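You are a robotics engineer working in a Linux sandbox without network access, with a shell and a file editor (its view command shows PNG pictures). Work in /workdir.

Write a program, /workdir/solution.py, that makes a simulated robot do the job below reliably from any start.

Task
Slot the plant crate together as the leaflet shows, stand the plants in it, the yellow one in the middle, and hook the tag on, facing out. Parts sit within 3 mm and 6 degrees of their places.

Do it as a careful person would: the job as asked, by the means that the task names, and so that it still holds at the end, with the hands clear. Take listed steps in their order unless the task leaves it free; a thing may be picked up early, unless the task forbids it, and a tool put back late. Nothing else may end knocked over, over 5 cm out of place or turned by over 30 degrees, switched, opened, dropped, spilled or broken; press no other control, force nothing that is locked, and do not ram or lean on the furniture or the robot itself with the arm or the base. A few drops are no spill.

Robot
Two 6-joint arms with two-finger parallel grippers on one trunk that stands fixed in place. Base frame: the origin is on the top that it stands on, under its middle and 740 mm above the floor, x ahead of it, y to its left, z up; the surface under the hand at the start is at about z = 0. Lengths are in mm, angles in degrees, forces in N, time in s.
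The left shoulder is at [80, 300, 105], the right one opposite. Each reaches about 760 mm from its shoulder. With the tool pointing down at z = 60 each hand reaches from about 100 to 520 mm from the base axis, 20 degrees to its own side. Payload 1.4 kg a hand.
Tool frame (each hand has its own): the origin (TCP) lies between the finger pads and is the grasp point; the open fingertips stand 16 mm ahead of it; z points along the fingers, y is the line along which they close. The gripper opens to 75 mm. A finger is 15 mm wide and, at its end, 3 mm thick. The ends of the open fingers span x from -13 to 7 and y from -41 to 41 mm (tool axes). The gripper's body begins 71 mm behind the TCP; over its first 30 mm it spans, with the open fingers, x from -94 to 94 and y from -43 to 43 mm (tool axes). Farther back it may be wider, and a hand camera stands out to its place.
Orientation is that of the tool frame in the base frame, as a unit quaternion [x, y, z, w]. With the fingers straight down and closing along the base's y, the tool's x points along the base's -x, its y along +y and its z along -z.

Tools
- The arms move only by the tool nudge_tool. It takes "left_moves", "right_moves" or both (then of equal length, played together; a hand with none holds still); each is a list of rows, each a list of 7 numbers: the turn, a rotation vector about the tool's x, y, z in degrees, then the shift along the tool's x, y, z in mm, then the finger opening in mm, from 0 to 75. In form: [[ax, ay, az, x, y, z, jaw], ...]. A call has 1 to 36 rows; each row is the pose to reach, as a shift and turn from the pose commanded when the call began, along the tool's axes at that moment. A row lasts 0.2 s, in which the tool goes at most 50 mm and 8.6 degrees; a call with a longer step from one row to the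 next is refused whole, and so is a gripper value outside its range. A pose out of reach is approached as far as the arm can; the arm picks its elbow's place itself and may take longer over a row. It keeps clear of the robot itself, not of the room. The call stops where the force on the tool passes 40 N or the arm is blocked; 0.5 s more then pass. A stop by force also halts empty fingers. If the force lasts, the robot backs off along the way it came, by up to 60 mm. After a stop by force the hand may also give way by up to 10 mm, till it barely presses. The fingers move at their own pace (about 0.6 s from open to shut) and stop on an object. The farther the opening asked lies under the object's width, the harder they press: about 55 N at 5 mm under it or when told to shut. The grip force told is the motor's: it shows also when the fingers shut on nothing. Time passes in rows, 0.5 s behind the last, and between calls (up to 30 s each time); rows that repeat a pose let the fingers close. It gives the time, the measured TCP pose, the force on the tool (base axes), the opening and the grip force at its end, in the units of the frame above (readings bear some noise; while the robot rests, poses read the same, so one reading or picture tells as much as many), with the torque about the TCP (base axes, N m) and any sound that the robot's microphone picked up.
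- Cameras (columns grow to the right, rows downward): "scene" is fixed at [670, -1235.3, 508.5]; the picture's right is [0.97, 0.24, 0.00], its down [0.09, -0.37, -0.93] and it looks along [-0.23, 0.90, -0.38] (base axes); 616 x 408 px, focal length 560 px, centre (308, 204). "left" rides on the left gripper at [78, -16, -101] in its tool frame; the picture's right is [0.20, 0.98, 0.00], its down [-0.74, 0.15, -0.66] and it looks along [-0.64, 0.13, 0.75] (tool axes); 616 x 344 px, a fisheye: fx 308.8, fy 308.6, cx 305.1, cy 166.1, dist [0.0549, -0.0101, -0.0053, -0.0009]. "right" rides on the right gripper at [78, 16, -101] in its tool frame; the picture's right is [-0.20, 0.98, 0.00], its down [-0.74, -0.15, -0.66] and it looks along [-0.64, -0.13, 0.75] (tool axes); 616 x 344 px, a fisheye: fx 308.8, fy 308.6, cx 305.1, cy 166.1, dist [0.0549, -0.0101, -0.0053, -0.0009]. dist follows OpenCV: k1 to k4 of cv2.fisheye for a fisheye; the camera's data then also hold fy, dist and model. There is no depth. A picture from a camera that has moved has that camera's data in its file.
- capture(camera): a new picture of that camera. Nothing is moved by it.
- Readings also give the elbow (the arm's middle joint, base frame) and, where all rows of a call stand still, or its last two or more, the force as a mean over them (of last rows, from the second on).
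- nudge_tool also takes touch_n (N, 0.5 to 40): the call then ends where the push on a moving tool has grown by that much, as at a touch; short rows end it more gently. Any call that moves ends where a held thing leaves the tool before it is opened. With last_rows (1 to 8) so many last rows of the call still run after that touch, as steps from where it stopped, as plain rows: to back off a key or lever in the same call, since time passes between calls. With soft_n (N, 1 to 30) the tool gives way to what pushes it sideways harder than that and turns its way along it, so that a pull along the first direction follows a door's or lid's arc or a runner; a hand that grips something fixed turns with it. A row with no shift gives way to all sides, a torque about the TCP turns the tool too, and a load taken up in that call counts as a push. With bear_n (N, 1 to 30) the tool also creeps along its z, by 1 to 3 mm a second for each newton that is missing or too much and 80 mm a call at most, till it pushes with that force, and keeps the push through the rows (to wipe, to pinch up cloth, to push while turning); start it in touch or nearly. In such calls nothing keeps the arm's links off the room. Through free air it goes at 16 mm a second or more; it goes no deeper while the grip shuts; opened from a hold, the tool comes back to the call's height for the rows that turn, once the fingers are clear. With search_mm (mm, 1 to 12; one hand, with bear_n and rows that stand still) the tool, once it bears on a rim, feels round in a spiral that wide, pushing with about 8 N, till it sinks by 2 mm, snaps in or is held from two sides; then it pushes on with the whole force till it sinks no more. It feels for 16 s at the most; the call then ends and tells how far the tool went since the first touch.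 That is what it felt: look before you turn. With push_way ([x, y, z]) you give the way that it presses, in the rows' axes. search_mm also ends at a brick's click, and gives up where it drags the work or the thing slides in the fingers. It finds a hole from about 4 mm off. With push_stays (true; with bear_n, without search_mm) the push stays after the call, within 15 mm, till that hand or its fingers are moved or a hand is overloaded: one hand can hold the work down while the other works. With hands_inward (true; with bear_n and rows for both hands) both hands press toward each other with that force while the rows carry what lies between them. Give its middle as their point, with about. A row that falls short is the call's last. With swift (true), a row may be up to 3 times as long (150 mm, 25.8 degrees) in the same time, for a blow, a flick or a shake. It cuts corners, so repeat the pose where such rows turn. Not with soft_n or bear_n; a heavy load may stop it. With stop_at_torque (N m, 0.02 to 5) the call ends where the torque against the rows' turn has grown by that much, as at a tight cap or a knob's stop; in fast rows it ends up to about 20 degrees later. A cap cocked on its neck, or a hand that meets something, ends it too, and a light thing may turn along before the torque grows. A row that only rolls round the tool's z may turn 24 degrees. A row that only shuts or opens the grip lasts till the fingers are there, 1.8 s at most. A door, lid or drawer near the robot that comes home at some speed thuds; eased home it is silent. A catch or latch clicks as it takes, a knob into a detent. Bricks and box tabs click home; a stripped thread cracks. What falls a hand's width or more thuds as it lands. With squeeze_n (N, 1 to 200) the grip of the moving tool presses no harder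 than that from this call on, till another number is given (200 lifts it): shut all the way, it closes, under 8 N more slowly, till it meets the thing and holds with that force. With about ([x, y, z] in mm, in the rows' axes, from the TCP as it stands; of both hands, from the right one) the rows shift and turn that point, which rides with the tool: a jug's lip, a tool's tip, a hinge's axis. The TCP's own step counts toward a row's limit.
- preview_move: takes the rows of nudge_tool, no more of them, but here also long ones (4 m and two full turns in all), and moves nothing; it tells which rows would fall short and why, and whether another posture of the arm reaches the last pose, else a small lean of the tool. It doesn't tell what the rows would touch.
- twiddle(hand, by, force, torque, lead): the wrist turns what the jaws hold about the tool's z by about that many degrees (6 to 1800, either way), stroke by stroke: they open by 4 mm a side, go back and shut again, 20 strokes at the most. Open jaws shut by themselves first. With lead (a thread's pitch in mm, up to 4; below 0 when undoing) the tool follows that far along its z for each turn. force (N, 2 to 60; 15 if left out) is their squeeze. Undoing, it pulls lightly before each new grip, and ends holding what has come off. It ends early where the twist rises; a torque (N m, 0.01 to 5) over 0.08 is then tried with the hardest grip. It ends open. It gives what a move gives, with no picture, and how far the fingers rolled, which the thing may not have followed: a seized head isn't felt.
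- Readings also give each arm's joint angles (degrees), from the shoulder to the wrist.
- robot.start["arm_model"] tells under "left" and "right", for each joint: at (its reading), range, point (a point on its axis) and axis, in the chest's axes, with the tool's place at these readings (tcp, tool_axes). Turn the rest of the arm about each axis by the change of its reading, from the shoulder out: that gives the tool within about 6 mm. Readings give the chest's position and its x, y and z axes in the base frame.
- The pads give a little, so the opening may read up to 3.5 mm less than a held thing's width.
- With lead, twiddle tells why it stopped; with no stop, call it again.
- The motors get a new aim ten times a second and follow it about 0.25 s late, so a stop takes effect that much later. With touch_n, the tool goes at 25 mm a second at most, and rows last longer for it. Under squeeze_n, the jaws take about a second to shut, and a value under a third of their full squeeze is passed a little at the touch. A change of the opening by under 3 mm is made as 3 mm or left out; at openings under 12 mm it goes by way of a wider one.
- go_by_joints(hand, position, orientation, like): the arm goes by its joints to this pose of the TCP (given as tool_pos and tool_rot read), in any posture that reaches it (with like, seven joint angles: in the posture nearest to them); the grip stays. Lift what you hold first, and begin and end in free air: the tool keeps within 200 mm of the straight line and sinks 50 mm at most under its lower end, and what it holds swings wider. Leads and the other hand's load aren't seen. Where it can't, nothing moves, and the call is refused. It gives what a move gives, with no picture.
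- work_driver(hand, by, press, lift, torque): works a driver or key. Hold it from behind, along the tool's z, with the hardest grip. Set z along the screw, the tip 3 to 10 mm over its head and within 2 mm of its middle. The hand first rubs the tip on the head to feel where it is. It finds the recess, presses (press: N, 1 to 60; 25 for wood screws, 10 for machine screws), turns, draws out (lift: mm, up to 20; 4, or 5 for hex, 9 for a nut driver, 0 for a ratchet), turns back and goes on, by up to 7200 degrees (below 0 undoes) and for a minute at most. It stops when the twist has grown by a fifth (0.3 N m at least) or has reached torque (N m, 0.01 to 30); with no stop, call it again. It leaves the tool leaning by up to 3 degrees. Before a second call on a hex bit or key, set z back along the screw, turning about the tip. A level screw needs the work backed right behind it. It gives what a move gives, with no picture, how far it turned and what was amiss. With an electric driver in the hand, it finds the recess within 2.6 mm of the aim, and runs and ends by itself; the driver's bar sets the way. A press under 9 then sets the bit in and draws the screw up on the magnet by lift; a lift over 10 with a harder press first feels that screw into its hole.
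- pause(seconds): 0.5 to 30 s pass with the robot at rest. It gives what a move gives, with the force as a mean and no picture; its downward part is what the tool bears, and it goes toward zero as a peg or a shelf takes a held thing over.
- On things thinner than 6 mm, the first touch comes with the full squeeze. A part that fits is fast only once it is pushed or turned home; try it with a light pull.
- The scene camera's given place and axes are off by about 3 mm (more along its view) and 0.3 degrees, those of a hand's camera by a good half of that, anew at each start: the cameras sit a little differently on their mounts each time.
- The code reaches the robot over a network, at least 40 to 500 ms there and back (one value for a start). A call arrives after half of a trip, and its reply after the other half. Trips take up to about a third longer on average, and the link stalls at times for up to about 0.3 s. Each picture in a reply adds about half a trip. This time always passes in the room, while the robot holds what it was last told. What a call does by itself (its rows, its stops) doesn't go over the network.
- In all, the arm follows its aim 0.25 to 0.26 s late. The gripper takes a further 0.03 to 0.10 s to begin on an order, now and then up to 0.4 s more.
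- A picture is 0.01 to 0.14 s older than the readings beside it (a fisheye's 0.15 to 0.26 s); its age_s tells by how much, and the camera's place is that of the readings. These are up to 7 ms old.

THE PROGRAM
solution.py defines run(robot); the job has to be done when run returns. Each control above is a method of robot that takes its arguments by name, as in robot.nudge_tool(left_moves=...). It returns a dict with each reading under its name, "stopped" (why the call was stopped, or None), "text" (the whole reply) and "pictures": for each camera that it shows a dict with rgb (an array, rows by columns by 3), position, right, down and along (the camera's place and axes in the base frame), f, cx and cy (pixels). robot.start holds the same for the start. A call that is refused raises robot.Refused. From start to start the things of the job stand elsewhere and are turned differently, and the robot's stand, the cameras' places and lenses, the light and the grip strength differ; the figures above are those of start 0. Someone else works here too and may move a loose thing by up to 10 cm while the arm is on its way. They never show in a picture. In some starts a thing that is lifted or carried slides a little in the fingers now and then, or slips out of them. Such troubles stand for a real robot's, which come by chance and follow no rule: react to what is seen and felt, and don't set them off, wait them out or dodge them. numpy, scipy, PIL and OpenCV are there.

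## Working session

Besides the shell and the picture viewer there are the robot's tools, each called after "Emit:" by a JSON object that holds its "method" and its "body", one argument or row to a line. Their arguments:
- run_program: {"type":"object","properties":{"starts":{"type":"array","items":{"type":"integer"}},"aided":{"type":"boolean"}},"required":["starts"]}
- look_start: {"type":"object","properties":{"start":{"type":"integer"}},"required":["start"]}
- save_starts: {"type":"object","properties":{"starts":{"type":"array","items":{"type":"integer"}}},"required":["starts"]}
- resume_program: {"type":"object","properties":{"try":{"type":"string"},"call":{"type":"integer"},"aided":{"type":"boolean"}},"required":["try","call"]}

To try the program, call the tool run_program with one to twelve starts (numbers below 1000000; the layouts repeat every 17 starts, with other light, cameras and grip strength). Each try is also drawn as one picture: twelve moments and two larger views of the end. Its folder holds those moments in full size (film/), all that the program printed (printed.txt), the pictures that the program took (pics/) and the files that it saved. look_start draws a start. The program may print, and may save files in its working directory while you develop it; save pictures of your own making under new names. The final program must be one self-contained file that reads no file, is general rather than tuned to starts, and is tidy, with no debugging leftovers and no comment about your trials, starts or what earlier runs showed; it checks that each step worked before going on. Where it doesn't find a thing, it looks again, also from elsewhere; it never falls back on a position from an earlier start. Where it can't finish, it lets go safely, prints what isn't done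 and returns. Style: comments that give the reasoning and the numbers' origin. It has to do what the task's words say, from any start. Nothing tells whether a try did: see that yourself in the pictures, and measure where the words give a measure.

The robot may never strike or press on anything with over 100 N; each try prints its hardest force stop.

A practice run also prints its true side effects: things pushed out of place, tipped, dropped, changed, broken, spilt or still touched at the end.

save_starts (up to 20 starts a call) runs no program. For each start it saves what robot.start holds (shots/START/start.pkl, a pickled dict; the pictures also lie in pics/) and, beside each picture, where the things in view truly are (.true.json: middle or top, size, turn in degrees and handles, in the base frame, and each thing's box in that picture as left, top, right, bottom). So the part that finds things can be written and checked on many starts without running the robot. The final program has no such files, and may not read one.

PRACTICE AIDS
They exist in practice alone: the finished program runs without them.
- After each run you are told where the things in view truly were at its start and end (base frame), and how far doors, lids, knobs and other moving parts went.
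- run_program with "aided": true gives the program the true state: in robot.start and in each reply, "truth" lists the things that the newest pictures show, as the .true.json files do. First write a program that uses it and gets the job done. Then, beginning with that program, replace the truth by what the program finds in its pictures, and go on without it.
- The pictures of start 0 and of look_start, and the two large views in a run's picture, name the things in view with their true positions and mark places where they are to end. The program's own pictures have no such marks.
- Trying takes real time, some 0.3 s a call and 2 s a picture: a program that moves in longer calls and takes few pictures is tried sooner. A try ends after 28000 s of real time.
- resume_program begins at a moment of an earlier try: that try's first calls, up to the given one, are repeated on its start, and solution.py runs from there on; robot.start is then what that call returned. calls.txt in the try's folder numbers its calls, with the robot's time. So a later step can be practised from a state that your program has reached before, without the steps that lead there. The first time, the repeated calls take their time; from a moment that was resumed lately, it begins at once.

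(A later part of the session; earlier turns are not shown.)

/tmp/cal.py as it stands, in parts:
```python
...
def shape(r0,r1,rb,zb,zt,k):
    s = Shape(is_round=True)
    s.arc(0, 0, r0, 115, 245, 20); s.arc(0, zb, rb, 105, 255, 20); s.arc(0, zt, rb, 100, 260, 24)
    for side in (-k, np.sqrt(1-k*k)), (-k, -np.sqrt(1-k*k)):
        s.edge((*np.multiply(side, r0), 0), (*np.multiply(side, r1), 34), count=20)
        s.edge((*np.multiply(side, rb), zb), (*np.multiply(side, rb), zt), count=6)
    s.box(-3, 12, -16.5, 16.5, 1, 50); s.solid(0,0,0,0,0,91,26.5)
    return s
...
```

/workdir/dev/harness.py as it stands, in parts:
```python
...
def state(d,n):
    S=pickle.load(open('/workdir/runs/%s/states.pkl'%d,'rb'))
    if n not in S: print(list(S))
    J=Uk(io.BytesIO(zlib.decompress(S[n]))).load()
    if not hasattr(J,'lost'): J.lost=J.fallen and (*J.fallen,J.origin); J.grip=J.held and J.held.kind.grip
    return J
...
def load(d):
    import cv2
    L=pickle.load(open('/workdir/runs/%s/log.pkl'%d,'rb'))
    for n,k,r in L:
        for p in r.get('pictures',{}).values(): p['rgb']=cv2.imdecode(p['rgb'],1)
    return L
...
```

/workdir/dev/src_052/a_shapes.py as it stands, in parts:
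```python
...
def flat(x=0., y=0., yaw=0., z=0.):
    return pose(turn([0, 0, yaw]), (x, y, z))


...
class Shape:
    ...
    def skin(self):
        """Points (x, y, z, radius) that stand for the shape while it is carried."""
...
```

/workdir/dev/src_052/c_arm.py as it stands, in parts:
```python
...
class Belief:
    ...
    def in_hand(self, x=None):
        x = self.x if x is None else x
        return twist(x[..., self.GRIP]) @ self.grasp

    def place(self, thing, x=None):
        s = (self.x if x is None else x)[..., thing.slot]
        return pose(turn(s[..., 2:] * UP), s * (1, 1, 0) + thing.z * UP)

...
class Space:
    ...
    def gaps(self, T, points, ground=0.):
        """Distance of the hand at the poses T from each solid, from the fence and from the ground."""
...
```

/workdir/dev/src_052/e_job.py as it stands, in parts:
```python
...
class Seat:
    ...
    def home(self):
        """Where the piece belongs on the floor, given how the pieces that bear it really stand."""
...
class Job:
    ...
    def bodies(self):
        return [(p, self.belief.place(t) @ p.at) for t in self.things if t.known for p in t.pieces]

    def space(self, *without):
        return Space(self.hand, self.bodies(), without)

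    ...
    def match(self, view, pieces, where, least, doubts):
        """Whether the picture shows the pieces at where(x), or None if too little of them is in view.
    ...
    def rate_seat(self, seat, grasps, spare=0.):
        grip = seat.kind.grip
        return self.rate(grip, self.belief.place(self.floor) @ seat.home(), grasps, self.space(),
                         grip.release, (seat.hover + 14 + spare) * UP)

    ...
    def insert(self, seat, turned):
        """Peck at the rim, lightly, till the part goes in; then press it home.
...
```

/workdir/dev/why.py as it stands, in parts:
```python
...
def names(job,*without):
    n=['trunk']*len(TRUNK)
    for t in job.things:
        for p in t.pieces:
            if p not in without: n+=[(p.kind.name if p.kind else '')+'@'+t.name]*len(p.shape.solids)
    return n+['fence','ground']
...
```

```bash
cd /workdir && cat > dev/potstats.py <<'E'
import sys,re,glob,numpy as np
np.set_printoptions(precision=1,suppress=True,linewidth=200)
rows=[]
for d in sorted(sum((glob.glob('runs/%s_*'%a) for a in sys.argv[1:]),[])):
    try: L=open(d+'/detail.txt').read().split('\n')
    except: continue
    ins={}; cur=None; tilt=None
    for l in L:
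        m=re.search(r'TAKE plant.*tilt (\d+)',l)
        if m: tilt=int(m[1])
        m=re.search(r'INSERT (\w+).*?\[\s*(-?[\d.]+)\s+(-?[\d.]+)\s*\] turn (-?\d+)',l)
        if m: cur=None
        if m and m[1]=='plant': cur=ins[round(float(m[2]))]=dict(turn=int(m[4]),err=[],tilt=tilt)
        m=re.search(r'ERR (\[.*?\])',l)
        if m and cur is not None: cur['err'].append(eval(m[1]))
        if 'HOME' in l: cur=None
    last=[l for l in L if 'refit plant' in l][-3:]
    for l in last:
        m=re.search(r'n(\d+) ([\d.]+) d\d+ \[(.*?)\]',l); v=np.array(m[3].split(),float); x=int(round(v[0]/66)*66)
        if x not in ins: continue
        e=ins[x]['err']; a=np.radians(ins[x]['turn']); R=np.array([[np.cos(a),-np.sin(a)],[np.sin(a),np.cos(a)]])
        fin=R.T@(v[:2]-(x,0))
        if int(m[1])>=20 and float(m[2])>=.55:
            rows.append((x,ins[x]['tilt'],*e[-1][:2],e[-1][3],*fin,np.hypot(*fin),*e[-3][:2]))
            print(d,x,'tilt',ins[x]['tilt'],'before',np.array(e[-3])[[0,1,3]],'home',np.array(e[-1])[[0,1,3]],'final',fin,'%.1f'%np.hypot(*fin),'n',m[1],m[2])
r=np.array(rows); print(len(r),np.percentile(r[:,7],[50,75,90,95,99,100]))
print('mean home',r[:,2:4].mean(0),'sd',r[:,2:4].std(0),'mean final',r[:,5:7].mean(0),'sd',r[:,5:7].std(0),'diff',(r[:,5:7]-r[:,2:4]).mean(0),(r[:,5:7]-r[:,2:4]).std(0))
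E
python dev/potstats.py 045 047 052
```

```text
runs/045_start66 -66 tilt 35 before [-0.9  1.1 17. ] home [ 0.5 -0.1 -1.1] final [-1.1  0.2] 1.1 n 23 0.82
runs/045_start66 66 tilt 20 before [ 1.3  0.  17.7] home [ 1.6 -0.4  0.2] final [-1.1  1. ] 1.5 n 36 0.88
runs/045_start66 0 tilt 59 before [ 0.5 -0.3 14.9] home [ 1.4 -1.3  0.1] final [ 0.7 -1.1] 1.3 n 62 0.76
runs/045_start67 -66 tilt 30 before [-1.6  0.6 15. ] home [ 0.1 -0.2 -1.5] final [-1.4 -0.1] 1.4 n 59 0.92
runs/045_start67 66 tilt 20 before [ 0.5 -1.5 19.5] home [ 0.3 -0.7 -1.1] final [-0.6 -0.7] 0.9 n 43 0.83
runs/045_start67 0 tilt 59 before [-0.3  0.6 16.2] home [ 1.4 -0.7 -0.1] final [-0.2 -0.1] 0.2 n 59 0.84
runs/045_start68 -66 tilt 30 before [ 0.4 -1.1 18.1] home [ 0.6 -1.6 -0.5] final [-1.4 -0.6] 1.5 n 54 0.90
runs/045_start68 66 tilt 20 before [ 0.2  0.5 17. ] home [ 0.4  0.4 -1.2] final [-0.6 -0.1] 0.6 n 36 0.73
runs/045_start68 0 tilt 59 before [ 1.2 -0.8 15.8] home [ 1.9 -0.3  0.2] final [0. 0.] 0.0 n 54 0.75
runs/045_start69 -66 tilt 30 before [ 1.1 -0.9 18.2] home [ 1.  -0.8 -1. ] final [-1.1 -0.2] 1.1 n 51 0.84
runs/045_start69 66 tilt 45 before [ 0.5 -0.2 17.5] home [ 3.3 -0.8 -0.9] final [ 1.7 -1.3] 2.2 n 46 0.80
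runs/045_start69 0 tilt 20 before [-0.9  1.1 19.2] home [ 0.1  1.3 -0.4] final [-0.7  1.2] 1.4 n 60 0.78
runs/045_start70 66 tilt 50 before [-0.2  0.1 15.8] home [ 0.4 -0.  -0.5] final [-1.5  0.5] 1.6 n 28 0.79
runs/045_start70 0 tilt 59 before [-0.3 -1.9 18.2] home [-0.2 -1.   0. ] final [-1.3 -0.4] 1.4 n 50 0.78
runs/045_start71 -66 tilt 30 before [ 0.5  0.7 16.4] home [ 0.6 -0.1 -1.3] final [-1.1  0.7] 1.3 n 57 0.92
runs/045_start71 66 tilt 20 before [ 1.9  0.5 18.5] home [ 1.7  0.7 -1.4] final [0.5 0.4] 0.6 n 35 0.85
runs/045_start71 0 tilt 59 before [ 0.9  0.4 15.6] home [ 1.  -0.2 -0.1] final [-0.6  0.6] 0.8 n 43 0.75
runs/045_start72 -66 tilt 25 before [-0.2  0.8 18.2] home [ 0.6  0.5 -0.9] final [-2.  2.] 2.8 n 68 0.82
runs/045_start72 0 tilt 56 before [ 0.9 -0.6 15. ] home [ 4.  -2.8  6.1] final [ 2.4 -1.7] 2.9 n 55 0.78
runs/045_start73 -66 tilt 30 before [ 1.  -0.8 16.9] home [ 0.9 -0.5 -1.4] final [-1.  0.] 1.0 n 50 0.85
runs/045_start73 66 tilt 15 before [ 1.5 -0.4 19.1] home [ 1.2  0.4 -1.6] final [-0.3  0.6] 0.6 n 37 0.76
runs/045_start73 0 tilt 59 before [ 1.7 -1.4 16.4] home [ 5.2 -2.4  4.1] final [ 0.4 -1.7] 1.7 n 60 0.92
runs/045_start74 -66 tilt 30 before [-0.2 -0.8 16.2] home [ 1.1 -1.  -1.1] final [-1.2 -0.9] 1.5 n 45 0.90
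runs/045_start74 66 tilt 45 before [ 1.2 -0.1 17.4] home [ 0.9 -0.1 -0.7] final [-0.8 -0.1] 0.8 n 27 0.72
runs/045_start74 0 tilt 59 before [ 1.2  0.2 16.8] home [ 1.6 -1.1 -0.3] final [ 0.4 -0.7] 0.8 n 43 0.69
runs/047_start75 -66 tilt 35 before [ 1.2 -0.7 16.5] home [ 0.8  0.5 -0.3] final [-0.7  1.1] 1.3 n 68 0.84
runs/047_start75 66 tilt 56 before [-0.6  0.9 14.9] home [1.7 0.3 0.8] final [1.  0.7] 1.2 n 49 0.89
runs/047_start75 0 tilt 59 before [-0.3 -0.2 14.9] home [ 0.1 -0.7  0. ] final [-0.6 -0.5] 0.8 n 53 0.86
runs/047_start76 -66 tilt 30 before [ 0.2 -0.4 15.3] home [ 0.6 -0.1 -1. ] final [-0.6  0.1] 0.6 n 24 0.83
runs/047_start76 66 tilt 20 before [ 0.4  0.6 16.6] home [ 0.7  0.5 -1.4] final [-0.7  0.7] 1.0 n 27 0.84
runs/047_start76 0 tilt 59 before [ 1.1 -1.6 14.5] home [ 1.8 -2.7  0.1] final [ 0.1 -2. ] 2.0 n 64 0.83
runs/047_start77 66 tilt 20 before [ 0.2  0.  17.9] home [ 0.3  0.2 -1. ] final [-1.  -0.3] 1.0 n 35 0.75
runs/047_start77 0 tilt 59 before [-0.2  0.3 15.1] home [ 0.7 -0.9 -0.2] final [ 0.6 -0.7] 0.9 n 62 0.84
runs/047_start78 -66 tilt 35 before [ 1.6  0.1 17.6] home [ 3.5 -0.9 -1.1] final [ 0.9 -0.3] 0.9 n 62 0.90
runs/047_start78 66 tilt 59 before [ 1.5 -0.4 16.9] home [ 2.1 -0.2  0.6] final [ 1.3 -0.2] 1.3 n 41 0.76
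runs/047_start78 0 tilt 59 before [ 1.   0.7 15.2] home [ 2.  -0.3 -0.2] final [-0.3  0.5] 0.6 n 60 0.85
runs/047_start79 -66 tilt 35 before [ 0.3  0.4 15.5] home [ 0.6 -0.3 -0.9] final [-1.2 -0.7] 1.4 n 28 0.79
runs/047_start79 66 tilt 56 before [-0.7  0.9 16.3] home [ 2.8 -0.9  1.7] final [ 1.8 -0.8] 2.0 n 31 0.78
runs/047_start79 0 tilt 59 before [ 0.9 -0.  14.6] home [ 1.5  0.4 -0.1] final [0.1 0.8] 0.8 n 62 0.81
runs/047_start80 -66 tilt 35 before [-0.2 -0.1 15.8] home [ 0.6 -0.2 -0.9] final [-1.   0.1] 1.0 n 48 0.83
runs/047_start80 66 tilt 53 before [-0.4  0.3 16.1] home [ 1.2 -0.3  1. ] final [ 0.1 -0.3] 0.3 n 34 0.77
runs/047_start80 0 tilt 59 before [ 0.3 -0.5 16.2] home [ 1.7 -1.5  0.1] final [ 0.  -0.9] 0.9 n 61 0.80
runs/047_start81 -66 tilt 25 before [-0.6  0.6 15.8] home [ 0.2 -0.2 -0.8] final [-1.   0.2] 1.0 n 50 0.85
runs/047_start81 66 tilt 50 before [ 1.9 -0.5 14.8] home [ 4.7 -1.3  0.8] final [ 2.2 -1. ] 2.4 n 27 0.78
runs/047_start81 0 tilt 59 before [-0.3  0.3 15.1] home [ 2.  -1.6  1.1] final [ 0.2 -1.2] 1.2 n 62 0.87
runs/047_start82 -66 tilt 35 before [ 1.1 -0.4 17.1] home [ 2.1 -1.6 -0.8] final [-1.4 -0.2] 1.4 n 64 0.84
runs/047_start82 66 tilt 53 before [-0.5  0.7 15.8] home [ 0.8  0.4 -0.1] final [-0.6  0.2] 0.6 n 41 0.76
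runs/047_start82 0 tilt 59 before [ 0.6 -1.8 15.5] home [ 0.5 -1.3  0.1] final [ 0.2 -1.4] 1.4 n 57 0.84
runs/047_start83 66 tilt 20 before [ 0.7  0.1 20.2] home [ 0.8  1.  -1. ] final [-0.4 -0.2] 0.4 n 36 0.80
runs/047_start83 0 tilt 59 before [ 0.8  0.7 15.4] home [ 1.4 -0.5  0. ] final [-1.1  0.1] 1.1 n 62 0.91
runs/052_start84 -66 tilt 30 before [-1.5  0.6 17.3] home [-0.1 -0.5 -1.5] final [-1.3 -0.5] 1.4 n 60 0.74
runs/052_start84 66 tilt 20 before [-0.2 -0.4 16.9] home [ 0.3 -0.3 -1.7] final [-0.7 -0.7] 1.0 n 37 0.81
runs/052_start84 0 tilt 59 before [-0.1  0.4 15.8] home [ 1.3 -0.2  0.1] final [-1.6 -0.1] 1.6 n 65 0.83
runs/052_start85 -66 tilt 40 before [ 0.9 -0.5 17.1] home [ 1.6  0.8 -0.5] final [0.2 1.3] 1.3 n 51 0.82
runs/052_start85 66 tilt 25 before [-0.1  1.2 16.4] home [1.5 0.1 0.9] final [-0.7  0.6] 0.9 n 36 0.83
runs/052_start85 0 tilt 59 before [ 0.5  1.1 15.3] home [ 1.4 -0.6  0. ] final [-1.1 -0.1] 1.1 n 63 0.81
runs/052_start86 -66 tilt 30 before [ 0.9 -0.6 16.3] home [ 0.7 -0.5 -0.9] final [-0.9 -0.6] 1.1 n 56 0.87
runs/052_start86 66 tilt 45 before [-0.   0.5 15.3] home [ 2.1  0.1 -0. ] final [-0.1 -0.1] 0.1 n 33 0.79
runs/052_start86 0 tilt 59 before [ 0.6 -1.2 16. ] home [ 2.3 -2.6  0.2] final [-1.  -1.9] 2.1 n 61 0.88
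runs/052_start87 66 tilt 50 before [-0.8  0.3 15.4] home [ 0.7 -1.4 -0.4] final [ 0.4 -0.8] 0.9 n 29 0.82
runs/052_start87 0 tilt 20 before [ 1.1  0.1 18.9] home [-0.3  0.4 -0.8] final [-0.9  0.6] 1.1 n 45 0.80
runs/052_start88 -66 tilt 30 before [ 0.7 -0.2 17.9] home [ 0.8  0.1 -0.9] final [-0.6  0.7] 0.9 n 54 0.81
runs/052_start88 66 tilt 25 before [ 0.8 -0.9 19. ] home [ 0.3 -0.9 -0.2] final [ 0.3 -1.6] 1.6 n 35 0.82
runs/052_start88 0 tilt 59 before [ 1.5 -0.5 16.4] home [ 1.7 -0.4 -0.1] final [0.5 0.1] 0.5 n 44 0.76
runs/052_start89 -66 tilt 25 before [-0.  -0.1 18.1] home [ 0.1 -0.5 -0.6] final [-1.4  0.1] 1.4 n 67 0.83
runs/052_start89 66 tilt 50 before [-0.6 -0.1 15.2] home [ 0.8 -0.3  0. ] final [ 1.4 -1. ] 1.7 n 51 0.79
runs/052_start89 0 tilt 59 before [ 1.1 -0.2 15.5] home [ 1.9 -0.5 -0. ] final [ 1.5 -0.6] 1.6 n 56 0.87
runs/052_start90 -66 tilt 30 before [ 0.2 -0.7 17.7] home [ 0.   0.1 -1.1] final [-0.9  0.3] 0.9 n 51 0.80
runs/052_start90 66 tilt 50 before [ 0.3 -0.7 15.2] home [ 3.2 -1.1 -0.1] final [ 2.6 -1.1] 2.8 n 48 0.72
runs/052_start90 0 tilt 56 before [ 0.  -0.5 15.3] home [ 4.7 -2.4  5.6] final [ 2.  -1.8] 2.7 n 59 0.78
runs/052_start91 -66 tilt 30 before [-0.3  1.  17.3] home [ 0.2 -0.6 -1.1] final [-0.8 -0.3] 0.9 n 34 0.85
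runs/052_start91 66 tilt 45 before [-0.3 -0.1 15.3] home [ 0.5 -1.3 -0.1] final [-0.3 -0.5] 0.6 n 27 0.69
runs/052_start91 0 tilt 59 before [ 0.4 -0.4 14.4] home [ 1.1 -0.3 -0. ] final [-1.1  0.4] 1.2 n 47 0.81
runs/052_start92 -66 tilt 35 before [-1.   1.4 15.9] home [ 1.1  0.4 -0.7] final [-0.2  0.8] 0.8 n 68 0.78
runs/052_start92 66 tilt 20 before [ 1.6 -0.3 14.9] home [ 1.4 -0.1 -0.3] final [-0.9  0.6] 1.1 n 39 0.59
runs/052_start92 0 tilt 59 before [-0.2  0.5 16.3] home [ 0.6 -0.4  0. ] final [ 1.  -0.5] 1.1 n 53 0.83
76 [1.1 1.4 2.  2.5 2.8 2.9]
mean home [ 1.3 -0.5] sd [1.1 0.8] mean final [-0.2 -0.2] sd [1.  0.8] diff [-1.5  0.3] [0.9 0.5]
```

```bash
cd /workdir && for d in 052_start90 045_start72 045_start73 047_start81; do echo == $d; awk '/TAKE plant/{p=1} /TAKE tag/{p=0} p' runs/$d/detail.txt | grep -E "TAKE|INSERT|ERR|refit|HOME|STAGE|held" | tail -42 | cut -c1-170; done
```

```text
== 052_start90
[322]  ERR [0.21, -0.69, -0.33, 17.71] F [0.9, -1.1, 0.3]
[324]   held n33 0.87 d0 [-2.3 -0.3  0.5 -0.2  0.8  0.1] mount [-0.   0.7  1.3] w 50.8 
[324]  ERR [-0.09, 0.2, -0.49, 4.66] F [0.1, 0.3, 0.8]
[326]   held n13 0.72 d0 [-2.3 -0.3  0.5 -0.2  0.8  0.1] mount [-0.   0.7  1.4] w 50.8 FAIL
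[326]  ERR [0.03, 0.15, -0.51, -1.12] F [0.2, -0.7, 0.5]
[326] HOME
[330]   refit plant n60 0.86 d0 [-66.1  -0.4   8.5   0.1  -0.3 120. ] 
[332] TAKE plant other pink plant [0. 0.] heading -15 tilt 50 t 595.5 cpu 163
[344]   held n94 0.74 d2 [-2.  -0.2 -1.5  0.1 -0.3  0. ] mount [-0.   0.6  1.4] w 50.8 
[347]   held n98 0.78 d1 [-2.3 -0.1 -0.9 -0.1 -0.1  0.2] mount [-0.   0.6  1.3] w 50.8 
[347] INSERT plant [66.  0.] turn 60
[349]   held n94 0.70 d2 [-2.4 -0.2 -0.6  0.1  0.1  0. ] mount [-0.   0.6  1.4] w 50.8 
[349]  ERR [-1.96, 0.88, -0.46, 83.37] F [-4.1, 0.8, -1.8]
[351]   held n96 0.71 d2 [-2.5 -0.1 -0.3 -0.1  0.3  0.2] mount [-0.   0.6  1.4] w 50.8 
[351]  ERR [-3.08, 0.85, 0.13, 68.42] F [0.9, -0.5, -0.3]
[353]   held n20 0.76 d0 [-2.5 -0.1 -0.2 -0.1  0.3  0.2] mount [-0.   0.6  1.4] w 50.8 FAIL
[353]  ERR [0.35, -0.68, 0.28, 15.15] F [-0.6, -0.1, 1.0]
[355]   held n0 0.00 d0 [-2.5 -0.1 -0.2 -0.1  0.3  0.2] mount [-0.   0.5  1.4] w 50.8 FAIL
[355]  ERR [1.97, -0.97, 0.31, 5.92] F [-0.3, -1.3, 0.8]
[357]   held n0 0.00 d0 [-2.5 -0.1 -0.2 -0.1  0.3  0.2] mount [-0.   0.5  1.4] w 50.8 FAIL
[357]  ERR [3.23, -1.1, 0.38, -0.1] F [-0.8, 0.0, 0.5]
[357] HOME
[361]   refit plant n21 0.81 d0 [66.3  0.5  8.5  0.1  0.4 60. ] 
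[366] TAKE plant yellow plant [0. 0.] heading -45 tilt 56 t 661.0 cpu 180
[378]   held n106 0.84 d0 [ 2.1  0.   2.9  0.1  0.6 -0.1] mount [-0.   0.5  1.5] w 50.4 
[381]   held n100 0.91 d0 [ 2.  -0.1  2.9  0.2  0.7 -0.1] mount [-0.   0.5  1.5] w 50.4 
[381] INSERT plant [0. 0.] turn 90
[383]   held n106 0.81 d1 [ 2.5 -0.1  3.   0.1  0.7 -0.1] mount [-0.   0.4  1.5] w 50.4 
[383]  ERR [-2.45, 1.84, -0.69, 80.8] F [0.0, 1.0, 2.0]
[385]   held n110 0.83 d0 [ 2.6 -0.1  2.7  0.1  0.5 -0. ] mount [-0.   0.4  1.5] w 50.4 
[385]  ERR [0.33, -0.58, -0.1, 72.26] F [-0.8, -0.1, 1.2]
[387]   held n22 0.63 d4 [ 2.6 -0.1  2.7  0.1  0.5 -0. ] mount [-0.   0.4  1.5] w 50.4 FAIL
[387]  ERR [1.86, -1.69, 0.01, 15.55] F [0.4, -0.8, 0.0]
[389]   held n21 0.58 d1 [ 2.6 -0.1  2.7  0.1  0.5 -0. ] mount [-0.   0.3  1.5] w 50.4 FAIL
[389]  ERR [0.04, -0.45, 0.15, 15.26] F [-0.2, -0.6, 0.7]
[391]   held n0 0.00 d0 [ 2.6 -0.1  2.7  0.1  0.5 -0. ] mount [-0.   0.3  1.5] w 50.4 FAIL
[391]  ERR [0.27, -0.45, 0.09, 5.98] F [-0.1, 0.2, 0.0]
[393]   held n0 0.00 d0 [ 2.6 -0.1  2.7  0.1  0.5 -0. ] mount [-0.   0.3  1.5] w 50.4 FAIL
[393]  ERR [4.69, -2.39, 0.08, 5.64] F [-1.3, 0.1, 2.8]
[393] HOME
[397]   refit plant n0 0.00 d0 [ 0.  0.  8.  0.  0. 90.] 
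[400]   refit plant n62 0.85 d6 [ 1.2  0.6  8.8 -0.9  1.3 90. ] 
== 045_start72
[294]  ERR [-0.69, 1.83, 0.32, 70.88] F [4.0, 0.6, 0.7]
[296]   held n74 0.94 d0 [-0.5 -0.3  3.7 -0.   0.5  0.1] mount [-0.3  0.3 -1.1] w 51.2 
[296]  ERR [-0.23, 0.78, -0.32, 18.19] F [0.4, 0.2, -0.5]
[298]   held n41 0.85 d0 [-0.6 -0.2  3.7 -0.   0.4  0.1] mount [-0.3  0.4 -1.2] w 51.2 
[298]  ERR [0.53, 0.32, -0.4, 5.91] F [0.1, 0.3, 0.1]
[300]   held n28 0.85 d0 [-0.6 -0.2  3.6  0.1  0.3  0. ] mount [-0.3  0.4 -1.2] w 51.2 
[300]  ERR [0.64, 0.52, -0.48, -0.89] F [-0.4, -0.2, 2.4]
[300] HOME
[304]   refit plant n60 0.83 d0 [-66.3  -0.7   8.4  -0.1  -0.4 105. ] 
[306] TAKE plant other pink plant [0. 0.] heading 15 tilt 50 t 589.3 cpu 144
[318]   held n99 0.77 d2 [-0.7 -0.   1.3  0.1 -0.7 -0.1] mount [-0.3  0.4 -1.3] w 51.2 
[321]   held n93 0.88 d1 [-0.5 -0.1  1.4  0.1 -0.1 -0. ] mount [-0.3  0.4 -1.4] w 51.2 
[321] INSERT plant [66.  0.] turn 60
[323]   held n102 0.70 d1 [ 0.4 -0.2  2.3  0.2 -0.4 -0.1] mount [-0.3  0.4 -1.4] w 51.2 
[323]  ERR [-4.49, 2.77, -0.56, 80.2] F [0.7, 0.2, 0.0]
[325]   held n102 0.75 d2 [ 0.4 -0.1  2.6  0.2 -0.2 -0.2] mount [-0.3  0.4 -1.4] w 51.2 
[325]  ERR [-1.57, -2.19, -0.23, 70.26] F [0.9, -0.2, -0.6]
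[327]   held n28 0.85 d0 [ 0.4 -0.1  2.7  0.3 -0.1 -0.3] mount [-0.3  0.4 -1.4] w 51.2 
[327]  ERR [-0.55, 0.28, 0.29, 15.0] F [-0.7, -1.0, 1.6]
[329]   held n0 0.00 d0 [ 0.4 -0.1  2.7  0.3 -0.1 -0.3] mount [-0.3  0.4 -1.3] w 51.2 FAIL
[329]  ERR [-1.29, 0.53, 0.41, 6.06] F [-0.5, -0.5, 0.2]
[331]   held n0 0.00 d0 [ 0.4 -0.1  2.7  0.3 -0.1 -0.3] mount [-0.3  0.4 -1.4] w 51.2 FAIL
[331]  ERR [0.52, -0.02, 0.53, -0.51] F [0.0, 0.1, 0.2]
[331] HOME
[335]   refit plant n20 0.80 d0 [66.  -0.4  8.   0.  -0.1 60. ] 
[338] TAKE plant yellow plant [0. 0.] heading 0 tilt 56 t 656.8 cpu 158
[350]   held n97 0.64 d1 [-1.7  0.1  1.2 -0.1 -0.3  0. ] mount [-0.3  0.4 -1.4] w 50.7 
[353]   held n92 0.81 d4 [ 1.9  0.3  5.2 -0.4 -0.   0.1] mount [-0.3  0.4 -1.4] w 50.7 
[353] INSERT plant [0. 0.] turn 90
[355]   held n99 0.81 d1 [ 2.   0.2  5.2 -0.2 -0.2 -0.2] mount [-0.4  0.3 -1.4] w 50.7 
[355]  ERR [-3.83, 4.11, -0.12, 80.97] F [-2.7, 1.1, -1.8]
[357]   held n100 0.76 d0 [ 2.1  0.3  5.2 -0.2 -0.1 -0.2] mount [-0.3  0.3 -1.4] w 50.7 
[357]  ERR [-1.24, -1.72, -0.3, 72.06] F [0.2, -0.2, 0.5]
[359]   held n18 0.35 d1 [ 2.1  0.3  5.1 -0.2 -0.1 -0.2] mount [-0.3  0.3 -1.4] w 50.7 FAIL
[359]  ERR [0.95, -0.55, 0.27, 15.03] F [-0.6, 0.0, 0.0]
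[361]   held n0 0.00 d0 [ 2.1  0.3  5.1 -0.2 -0.1 -0.2] mount [-0.3  0.3 -1.5] w 50.7 FAIL
[361]  ERR [1.06, -0.62, 0.27, 6.44] F [0.7, -0.9, 0.6]
[363]   held n0 0.00 d0 [ 2.1  0.3  5.1 -0.2 -0.1 -0.2] mount [-0.3  0.3 -1.5] w 50.7 FAIL
[363]  ERR [4.0, -2.75, 0.22, 6.08] F [-0.9, 0.1, 4.3]
[363] HOME
[367]   refit plant n0 0.00 d0 [ 0.  0.  8.  0.  0. 90.] 
[370]   refit plant n57 0.68 d0 [ 1.2  1.9  8.3  0.1  0.7 90. ] 
== 045_start73
[311]   held n5 0.00 d0 [-3.6 -0.4  3.5 -0.   1.5  0.2] mount [-0.9 -0.6 -1.1] w 50.8 FAIL
[311]  ERR [0.88, -0.45, -0.01, -1.42] F [1.7, -0.6, 3.3]
[311] HOME
[315]   refit plant n60 0.88 d0 [-65.5  -0.6   8.3   0.1  -0.2 120. ] 
[317] TAKE plant pink plant [0. 0.] heading 0 tilt 53 t 529.3 cpu 113
[329]   held n92 0.88 d0 [-3.3 -0.  -0.1  0.2 -0.4 -0.2] mount [-0.9 -0.7 -1. ] w 51.2 
[332]   held n84 0.83 d1 [-3.7 -0.   0.5  0.1  0.1 -0.1] mount [-0.9 -0.6 -1.1] w 51.2 
[332] STAGE
[334]   held n89 0.95 d0 [-3.6  0.   0.9  0.1  0.1 -0.1] mount [-0.9 -0.7 -1.1] w 51.2 
[341] TAKE plant pink plant [0. 0.] heading -28 tilt 15 t 577.2 cpu 125
[353]   held n95 0.83 d1 [-2.4 -0.1  2.3 -0.   0.1  0. ] mount [-0.9 -0.6 -1.2] w 50.8 
[356]   held n88 0.84 d7 [-0.3 -0.1  9.5 -0.3 -3.3  0.1] mount [-0.9 -0.6 -1.2] w 50.5 
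[356] INSERT plant [66.  0.] turn 75
[358]   held n87 0.84 d0 [-0.5 -0.2 10.  -0.3 -3.2  0.1] mount [-0.9 -0.6 -1.2] w 50.5 
[358]  ERR [0.77, 1.45, 0.09, 84.41] F [-3.5, 0.9, -2.5]
[360]   held n87 0.84 d0 [-0.5 -0.2 10.  -0.3 -3.2  0.1] mount [-0.9 -0.6 -1.2] w 50.5 
[360]  ERR [0.38, -0.82, -0.05, 67.85] F [2.1, -0.5, -0.1]
[362]   held n95 0.89 d0 [-0.5 -0.2 10.1 -0.3 -3.1  0.1] mount [-0.9 -0.6 -1.2] w 50.5 
[362]  ERR [1.47, -0.36, -0.04, 19.12] F [1.4, -0.6, -0.1]
[364]   held n67 0.89 d0 [-0.6 -0.2 10.2 -0.3 -3.2  0.1] mount [-0.9 -0.6 -1.2] w 50.5 
[364]  ERR [1.16, 0.2, -0.06, 5.76] F [1.6, -0.3, 0.2]
[366]   held n54 0.85 d0 [-0.6 -0.2 10.3 -0.4 -3.1  0.1] mount [-0.9 -0.6 -1.2] w 50.8 
[366]  ERR [1.18, 0.4, -0.07, -1.57] F [1.0, 0.0, 1.1]
[366] HOME
[370]   refit plant n62 0.85 d0 [65.4 -0.1  8.1 -0.1  0.1 75. ] 
[372] TAKE plant yellow plant [0. 0.] heading -45 tilt 59 t 632.2 cpu 134
[384]   held n99 0.93 d0 [-1.   0.   1.3 -0.   0.1  0. ] mount [-0.9 -0.6 -1.3] w 51.2 
[387]   held n95 0.95 d0 [-1.   0.2  1.2 -0.2  0.1  0.1] mount [-0.9 -0.6 -1.3] w 51.2 
[387] INSERT plant [0. 0.] turn 90
[389]   held n105 0.93 d4 [ 2.7  0.2  5.1 -0.2  2.2 -0. ] mount [-0.9 -0.6 -1.3] w 51.2 
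[389]  ERR [-3.5, 2.01, 0.1, 76.65] F [-1.6, 0.5, 1.1]
[391]   held n105 0.90 d0 [ 2.7  0.3  5.1 -0.3  2.3 -0.1] mount [-0.9 -0.6 -1.3] w 51.2 
[391]  ERR [-3.94, 1.23, -0.59, 68.01] F [0.3, -1.2, 0.0]
[393]   held n16 0.52 d0 [ 2.7  0.3  5.1 -0.3  2.3 -0.1] mount [-0.9 -0.6 -1.3] w 51.2 FAIL
[393]  ERR [1.74, -1.42, 0.11, 16.35] F [-0.5, -0.1, 0.7]
[395]   held n0 0.00 d0 [ 2.7  0.3  5.1 -0.3  2.3 -0.1] mount [-0.9 -0.6 -1.3] w 51.2 FAIL
[395]  ERR [1.85, -1.37, 0.07, 5.49] F [-0.3, -0.7, 0.6]
[397]   held n0 0.00 d0 [ 2.7  0.3  5.1 -0.3  2.3 -0.1] mount [-0.9 -0.6 -1.3] w 51.2 FAIL
[397]  ERR [5.22, -2.43, 0.21, 4.1] F [-2.2, -1.0, 0.9]
[397] HOME
[401]   refit plant n0 0.00 d0 [ 0.  0.  8.  0.  0. 90.] 
[404]   refit plant n59 0.92 d0 [ 1.3  0.4  8.   0.1  0.4 90. ] 
== 047_start81
[304]   held n85 0.89 d0 [-1.8 -0.2  1.  -0.1  0.9  0.1] mount [ 0.9 -0.5 -1.4] w 51.0 
[304]  ERR [-0.72, 1.21, -0.06, 72.45] F [0.6, 0.5, 0.0]
[306]   held n66 0.93 d0 [-1.8 -0.1  1.  -0.1  0.7  0.1] mount [ 0.9 -0.5 -1.4] w 51.0 
[306]  ERR [-0.61, 0.56, 0.19, 15.77] F [-1.7, -0.9, -0.2]
[308]   held n32 0.86 d0 [-1.9 -0.2  1.   0.   0.6  0.1] mount [ 0.9 -0.5 -1.4] w 51.0 
[308]  ERR [-0.79, 0.68, 0.12, 5.73] F [-0.7, -0.6, 0.0]
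[310]   held n18 0.78 d0 [-1.9 -0.2  1.   0.   0.6  0.1] mount [ 0.9 -0.5 -1.4] w 51.0 FAIL
[310]  ERR [0.24, -0.16, 0.11, -0.8] F [0.2, -0.3, -0.2]
[310] HOME
[314]   refit plant n57 0.87 d0 [-65.8  -0.8   8.5   0.1  -0.2 105. ] 
[316] TAKE plant pink plant [0. 0.] heading 0 tilt 50 t 640.2 cpu 161
[330]   held n97 0.82 d0 [-1.3 -0.1 -0.9  0.1 -0.  -0.1] mount [ 0.9 -0.5 -1.4] w 50.6 
[335]   held n88 0.92 d2 [-1.4  0.1 -0.4 -0.2  0.2  0.1] mount [ 0.9 -0.5 -1.4] w 50.6 
[335] INSERT plant [66.  0.] turn 60
[337]   held n92 0.77 d2 [-3.  -0.1  2.3  0.2  2.1  0. ] mount [ 0.9 -0.5 -1.5] w 50.6 
[337]  ERR [-4.92, 1.28, -0.44, 77.55] F [-2.1, 0.0, -1.2]
[339]   held n92 0.78 d1 [-3.3 -0.2  3.1  0.2  2.9  0.1] mount [ 0.8 -0.5 -1.5] w 50.6 
[339]  ERR [-3.6, -0.33, -0.4, 70.19] F [0.8, -0.8, 0.5]
[341]   held n14 0.74 d0 [-3.3 -0.2  3.1  0.2  2.9  0.1] mount [ 0.8 -0.5 -1.5] w 50.6 FAIL
[341]  ERR [1.85, -0.54, 0.38, 14.77] F [0.2, 0.3, 0.8]
[343]   held n0 0.00 d0 [-3.3 -0.2  3.1  0.2  2.9  0.1] mount [ 0.8 -0.5 -1.5] w 50.6 FAIL
[343]  ERR [0.98, -0.01, 0.52, 6.22] F [-0.6, -1.0, 0.9]
[345]   held n0 0.00 d0 [-3.3 -0.2  3.1  0.2  2.9  0.1] mount [ 0.8 -0.5 -1.5] w 50.6 FAIL
[345]  ERR [4.7, -1.32, 0.66, 0.85] F [1.3, -0.7, 0.4]
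[345] HOME
[349]   refit plant n10 0.00 d1 [64.6  0.6  8.  -0.3 -0.2 60. ] 
[352] TAKE plant yellow plant [0. 0.] heading -60 tilt 59 t 713.4 cpu 173
[364]   held n98 0.77 d1 [-2.5  0.2  0.6 -0.2  0.   0.2] mount [ 0.8 -0.6 -1.5] w 51.3 
[367]   held n94 0.81 d0 [-2.5  0.2  0.5 -0.3  0.2  0.1] mount [ 0.8 -0.6 -1.5] w 51.3 
[367] INSERT plant [0. 0.] turn 90
[369]   held n88 0.80 d1 [-3.4 -0.   1.6  0.3 -0.1  0.1] mount [ 0.8 -0.6 -1.5] w 51.3 
[369]  ERR [0.44, 4.58, -0.63, 82.22] F [0.1, 0.2, 0.6]
[371]   held n97 0.80 d0 [-3.5 -0.2  1.8  0.4  0.1  0.2] mount [ 0.8 -0.6 -1.5] w 51.3 
[371]  ERR [-0.78, -1.6, -0.32, 71.87] F [-0.4, -0.2, 0.3]
[373]   held n0 0.00 d0 [-3.5 -0.2  1.8  0.4  0.1  0.2] mount [ 0.8 -0.6 -1.5] w 51.3 FAIL
[373]  ERR [-0.33, 0.35, -0.35, 15.06] F [-0.5, -0.2, -0.5]
[375]   held n0 0.00 d0 [-3.5 -0.2  1.8  0.4  0.1  0.2] mount [ 0.8 -0.6 -1.5] w 51.3 FAIL
[375]  ERR [-0.02, 0.17, -0.4, 6.57] F [-0.8, -1.1, 1.1]
[377]   held n0 0.00 d0 [-3.5 -0.2  1.8  0.4  0.1  0.2] mount [ 0.8 -0.6 -1.5] w 51.3 FAIL
[377]  ERR [2.03, -1.64, -0.24, 1.1] F [-0.3, -0.4, 1.7]
[377] HOME
[381]   refit plant n0 0.00 d0 [ 0.  0.  8.  0.  0. 90.] 
```

```bash
cd /workdir && ls runs | sed 's/_start.*//' | uniq -c | awk '$1>2' | tr '\n' ';'; echo; cat >> dev/potstats.py <<'E'
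for lo,hi in (0,26),(26,42),(42,52),(52,57),(57,70):
    k=(r[:,1]>=lo)&(r[:,1]<hi)
    if k.any(): print('tilt',lo,hi,'n',k.sum(),'mean',r[k,5:7].mean(0),'radial',np.percentile(r[k,7],[50,75,90,100]),'>2.2:',(r[k,7]>2.2).sum())
E
python dev/potstats.py 033 034 035 036 037 038 039 040 041 042 043 044 045 047 052 > /tmp/ps.txt; tail -7 /tmp/ps.txt; awk '{for(i=1;i<=NF;i++) if($i=="n" && $(i-1)>2.0) print}' /tmp/ps.txt; grep -c STAGE runs/052*/detail.txt
```

```text
      3 008;      4 011;      4 012;      4 014;      6 015;     10 017;     12 018;      4 020;      8 021;      9 024;      8 028;      9 039;      9 043;      9 045;      3 046;      9 047;      9 052;
119 [1.1 1.4 1.8 2.2 2.8 2.9]
mean home [ 1.2 -0.4] sd [1.1 0.8] mean final [-0.3 -0.2] sd [1.  0.8] diff [-1.4  0.3] [0.8 0.5]
tilt 0 26 n 26 mean [-0.7  0.1] radial [1.  1.4 1.6 2.8] >2.2: 1
tilt 26 42 n 33 mean [-0.9  0.1] radial [1.1 1.4 1.5 1.6] >2.2: 0
tilt 42 52 n 16 mean [ 0.2 -0.4] radial [1.  1.6 2.3 2.8] >2.2: 2
tilt 52 57 n 12 mean [ 0.8 -0.5] radial [1.3 2.2 2.7 2.9] >2.2: 3
tilt 57 70 n 32 mean [ 0.1 -0.4] radial [1.1 1.4 1.7 2.1] >2.2: 0
runs/043_start59 0 tilt 56 before [ 0.9  0.1 17.4] home [ 2.2 -1.6 -0.1] final [ 2.1 -1.6] 2.6 n 62 0.81
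runs/045_start69 66 tilt 45 before [ 0.5 -0.2 17.5] home [ 3.3 -0.8 -0.9] final [ 1.7 -1.3] 2.2 n 46 0.80
runs/045_start72 -66 tilt 25 before [-0.2  0.8 18.2] home [ 0.6  0.5 -0.9] final [-2.  2.] 2.8 n 68 0.82
runs/045_start72 0 tilt 56 before [ 0.9 -0.6 15. ] home [ 4.  -2.8  6.1] final [ 2.4 -1.7] 2.9 n 55 0.78
runs/047_start81 66 tilt 50 before [ 1.9 -0.5 14.8] home [ 4.7 -1.3  0.8] final [ 2.2 -1. ] 2.4 n 27 0.78
runs/052_start86 0 tilt 59 before [ 0.6 -1.2 16. ] home [ 2.3 -2.6  0.2] final [-1.  -1.9] 2.1 n 61 0.88
runs/052_start90 66 tilt 50 before [ 0.3 -0.7 15.2] home [ 3.2 -1.1 -0.1] final [ 2.6 -1.1] 2.8 n 48 0.72
runs/052_start90 0 tilt 56 before [ 0.  -0.5 15.3] home [ 4.7 -2.4  5.6] final [ 2.  -1.8] 2.7 n 59 0.78
tilt 0 26 n 26 mean [-0.7  0.1] radial [1.  1.4 1.6 2.8] >2.2: 1
tilt 26 42 n 33 mean [-0.9  0.1] radial [1.1 1.4 1.5 1.6] >2.2: 0
tilt 42 52 n 16 mean [ 0.2 -0.4] radial [1.  1.6 2.3 2.8] >2.2: 2
tilt 52 57 n 12 mean [ 0.8 -0.5] radial [1.3 2.2 2.7 2.9] >2.2: 3
tilt 57 70 n 32 mean [ 0.1 -0.4] radial [1.1 1.4 1.7 2.1] >2.2: 0
runs/052_start84/detail.txt:1
runs/052_start85/detail.txt:1
runs/052_start86/detail.txt:0
runs/052_start87/detail.txt:1
runs/052_start88/detail.txt:1
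runs/052_start89/detail.txt:0
runs/052_start90/detail.txt:0
runs/052_start91/detail.txt:0
runs/052_start92/detail.txt:1
```

```bash
cd /workdir && cat > dev/potgaps.py <<'E'
import sys,re,glob,pickle,numpy as np
sys.path.insert(0,'dev'); import harness as H, crate as C
fin={}
for l in open('/tmp/ps.txt'):
    m=re.match(r'runs/(\S+) (-?\d+) tilt (\d+) before (\[.*?\]) home (\[.*?\]) final (\[.*?\]) (\S+)',l)
    if m: fin[m[1],int(m[2])]=m.groups()[2:]
out=[]
for d in sorted({k[0] for k in fin}):
    if d<'043': continue
    H.R=None
    for l in open('runs/%s/detail.txt'%d):
        m=re.match(r'\[(\d+)\] INSERT plant \[\s*(-?\d+)\..*turn (-?\d+)',l)
        if not m or (d,int(m[2])) not in fin: continue
        S=pickle.load(open('runs/%s/states.pkl'%d,'rb')); n=max(k for k in S if k!='end' and k<=int(m[1]))
        J=H.state(d,n)
        if not J.held: continue
        seat=[s for s in J.seats if s.kind is C.POT and s.at[0,3]==int(m[2])][0]
        T=J.belief.place(J.floor)@seat.home()@C.flat(yaw=int(m[3]))@C.inv(J.belief.in_hand())
        sp=J.space(); names=['trunk']*len(C.TRUNK)+[(p.kind.name if p.kind else 'board') for p,_ in J.bodies() for s in p.shape.solids]+['fence','ground']
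        g=sp.gaps(T,C.skin(53)); g2=sp.gaps(T,C.skin(62))
        cost=J.rate_seat(seat,C.inv(J.belief.in_hand())[None])[0][0]
        f=fin[d,int(m[2])]
        if int(f[0])>41: out.append((g.min(),'%s %4s turn %s cost %.0f gap %.1f %-9s open %.1f %-9s tilt %s home %s final %s %s'%(d,m[2],m[3],cost,g.min(),names[g.argmin()],g2.min(),names[g2.argmin()],f[0],f[2],f[3],f[4])))
for _,s in sorted(out): print(s)
E
OMP_NUM_THREADS=1 python dev/potgaps.py
```

```text
047_start81    0 turn 90 cost 45 gap 0.7 long slat open 0.7 long slat tilt 59 home [ 2.  -1.6  1.1] final [ 0.2 -1.2] 1.2
043_start61   66 turn 45 cost 12 gap 1.3 long slat open -0.6 long slat tilt 56 home [ 1.4 -1.3 -0.1] final [ 0.1 -0.9] 0.9
047_start79   66 turn 60 cost 23 gap 1.5 long slat open 1.4 long slat tilt 56 home [ 2.8 -0.9  1.7] final [ 1.8 -0.8] 2.0
045_start66    0 turn 90 cost 27 gap 1.5 long slat open 1.5 long slat tilt 59 home [ 1.4 -1.3  0.1] final [ 0.7 -1.1] 1.3
045_start68    0 turn 90 cost 28 gap 1.6 long slat open 1.6 long slat tilt 59 home [ 1.9 -0.3  0.2] final [0. 0.] 0.0
043_start64   66 turn 60 cost 29 gap 1.6 long slat open 1.2 long slat tilt 45 home [ 1.6 -0.6 -0.1] final [0.2 0.1] 0.2
052_start85    0 turn 90 cost 20 gap 1.9 long slat open 1.9 long slat tilt 59 home [ 1.4 -0.6  0. ] final [-1.1 -0.1] 1.1
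047_start75    0 turn 90 cost 21 gap 2.0 long slat open 2.0 long slat tilt 59 home [ 0.1 -0.7  0. ] final [-0.6 -0.5] 0.8
047_start80    0 turn 90 cost 21 gap 2.2 long slat open 2.2 long slat tilt 59 home [ 1.7 -1.5  0.1] final [ 0.  -0.9] 0.9
052_start90   66 turn 60 cost 19 gap 2.2 long slat open 1.7 long slat tilt 50 home [ 3.2 -1.1 -0.1] final [ 2.6 -1.1] 2.8
047_start82   66 turn 60 cost 41 gap 2.5 long slat open 0.3 long slat tilt 53 home [ 0.8  0.4 -0.1] final [-0.6  0.2] 0.6
045_start67    0 turn 90 cost 20 gap 2.5 long slat open 2.5 long slat tilt 59 home [ 1.4 -0.7 -0.1] final [-0.2 -0.1] 0.2
047_start75   66 turn 60 cost 20 gap 2.6 long slat open 1.6 long slat tilt 56 home [1.7 0.3 0.8] final [1.  0.7] 1.2
047_start79    0 turn 90 cost 20 gap 2.9 long slat open 2.9 long slat tilt 59 home [ 1.5  0.4 -0.1] final [0.1 0.8] 0.8
047_start81   66 turn 60 cost 15 gap 3.1 long slat open 1.9 long slat tilt 50 home [ 4.7 -1.3  0.8] final [ 2.2 -1. ] 2.4
045_start71    0 turn 90 cost 17 gap 3.1 long slat open 3.1 long slat tilt 59 home [ 1.  -0.2 -0.1] final [-0.6  0.6] 0.8
047_start78   66 turn 60 cost 30 gap 3.2 long slat open 0.9 long slat tilt 59 home [ 2.1 -0.2  0.6] final [ 1.3 -0.2] 1.3
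047_start80   66 turn 60 cost 25 gap 3.3 long slat open 1.3 long slat tilt 53 home [ 1.2 -0.3  1. ] final [ 0.1 -0.3] 0.3
052_start89   66 turn 60 cost 13 gap 3.3 long slat open 2.3 long slat tilt 50 home [ 0.8 -0.3  0. ] final [ 1.4 -1. ] 1.7
045_start73    0 turn 90 cost 18 gap 3.5 long slat open 3.5 long slat tilt 59 home [ 5.2 -2.4  4.1] final [ 0.4 -1.7] 1.7
047_start78    0 turn 90 cost 18 gap 3.7 long slat open 3.7 long slat tilt 59 home [ 2.  -0.3 -0.2] final [-0.3  0.5] 0.6
052_start87   66 turn 60 cost 13 gap 3.7 long slat open 2.1 long slat tilt 50 home [ 0.7 -1.4 -0.4] final [ 0.4 -0.8] 0.9
052_start92    0 turn 90 cost 18 gap 3.8 long slat open 3.3 plant     tilt 59 home [ 0.6 -0.4  0. ] final [ 1.  -0.5] 1.1
045_start74    0 turn 90 cost 20 gap 3.9 long slat open 3.5 plant     tilt 59 home [ 1.6 -1.1 -0.3] final [ 0.4 -0.7] 0.8
043_start63    0 turn 90 cost 24 gap 3.9 long slat open 2.3 plant     tilt 59 home [ 0.7 -0.5  0.2] final [ 0.9 -0.2] 0.9
045_start69   66 turn 60 cost 15 gap 4.2 long slat open 3.2 post      tilt 45 home [ 3.3 -0.8 -0.9] final [ 1.7 -1.3] 2.2
043_start65   66 turn 60 cost 12 gap 4.2 long slat open 2.3 long slat tilt 53 home [-0.   0.2 -0.1] final [-0.3  0.7] 0.8
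052_start89    0 turn 90 cost 20 gap 4.3 long slat open 3.3 plant     tilt 59 home [ 1.9 -0.5 -0. ] final [ 1.5 -0.6] 1.6
045_start74   66 turn 60 cost 14 gap 4.3 long slat open 3.7 long slat tilt 45 home [ 0.9 -0.1 -0.7] final [-0.8 -0.1] 0.8
047_start82    0 turn 90 cost 23 gap 4.4 long slat open 2.4 plant     tilt 59 home [ 0.5 -1.3  0.1] final [ 0.2 -1.4] 1.4
043_start60    0 turn 90 cost 23 gap 4.4 long slat open 2.4 plant     tilt 59 home [ 1.2 -0.3 -0.2] final [ 1.  -0.8] 1.3
047_start76    0 turn 90 cost 17 gap 4.4 long slat open 3.9 plant     tilt 59 home [ 1.8 -2.7  0.1] final [ 0.1 -2. ] 2.0
052_start86   66 turn 60 cost 16 gap 4.4 long slat open 2.6 post      tilt 45 home [ 2.1  0.1 -0. ] final [-0.1 -0.1] 0.1
052_start86    0 turn 90 cost 18 gap 4.6 long slat open 3.6 plant     tilt 59 home [ 2.3 -2.6  0.2] final [-1.  -1.9] 2.1
045_start70   66 turn 60 cost 13 gap 4.6 long slat open 2.4 long slat tilt 50 home [ 0.4 -0.  -0.5] final [-1.5  0.5] 1.6
047_start77    0 turn 90 cost 18 gap 4.7 long slat open 3.5 plant     tilt 59 home [ 0.7 -0.9 -0.2] final [ 0.6 -0.7] 0.9
052_start91    0 turn 90 cost 16 gap 4.9 long slat open 3.8 plant     tilt 59 home [ 1.1 -0.3 -0. ] final [-1.1  0.4] 1.2
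052_start84    0 turn 90 cost 16 gap 5.2 long slat open 4.1 plant     tilt 59 home [ 1.3 -0.2  0.1] final [-1.6 -0.1] 1.6
045_start72    0 turn 90 cost 18 gap 5.3 long slat open 3.0 plant     tilt 56 home [ 4.  -2.8  6.1] final [ 2.4 -1.7] 2.9
043_start59    0 turn 90 cost 19 gap 5.5 long slat open 3.0 plant     tilt 56 home [ 2.2 -1.6 -0.1] final [ 2.1 -1.6] 2.6
043_start62    0 turn 90 cost 25 gap 5.5 plant     open 1.8 plant     tilt 59 home [ 1.2 -0.3 -0. ] final [ 0.2 -0.3] 0.4
047_start83    0 turn 90 cost 15 gap 5.6 long slat open 3.7 plant     tilt 59 home [ 1.4 -0.5  0. ] final [-1.1  0.1] 1.1
045_start70    0 turn 90 cost 26 gap 6.2 plant     open 2.4 plant     tilt 59 home [-0.2 -1.   0. ] final [-1.3 -0.4] 1.4
052_start91   66 turn 60 cost 10 gap 6.7 long slat open 4.5 post      tilt 45 home [ 0.5 -1.3 -0.1] final [-0.3 -0.5] 0.6
043_start65    0 turn 90 cost 16 gap 6.7 plant     open 2.9 plant     tilt 56 home [ 3.  -1.9 -0. ] final [ 1.3 -1.1] 1.7
052_start90    0 turn 90 cost 16 gap 6.8 plant     open 3.1 plant     tilt 56 home [ 4.7 -2.4  5.6] final [ 2.  -1.8] 2.7
052_start88    0 turn 90 cost 16 gap 7.0 long slat open 3.4 plant     tilt 59 home [ 1.7 -0.4 -0.1] final [0.5 0.1] 0.5
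043_start60   66 turn 60 cost 8 gap 7.5 long slat open 4.9 post      tilt 45 home [ 1.  -0.1 -0.5] final [-1.2 -0.1] 1.2
```

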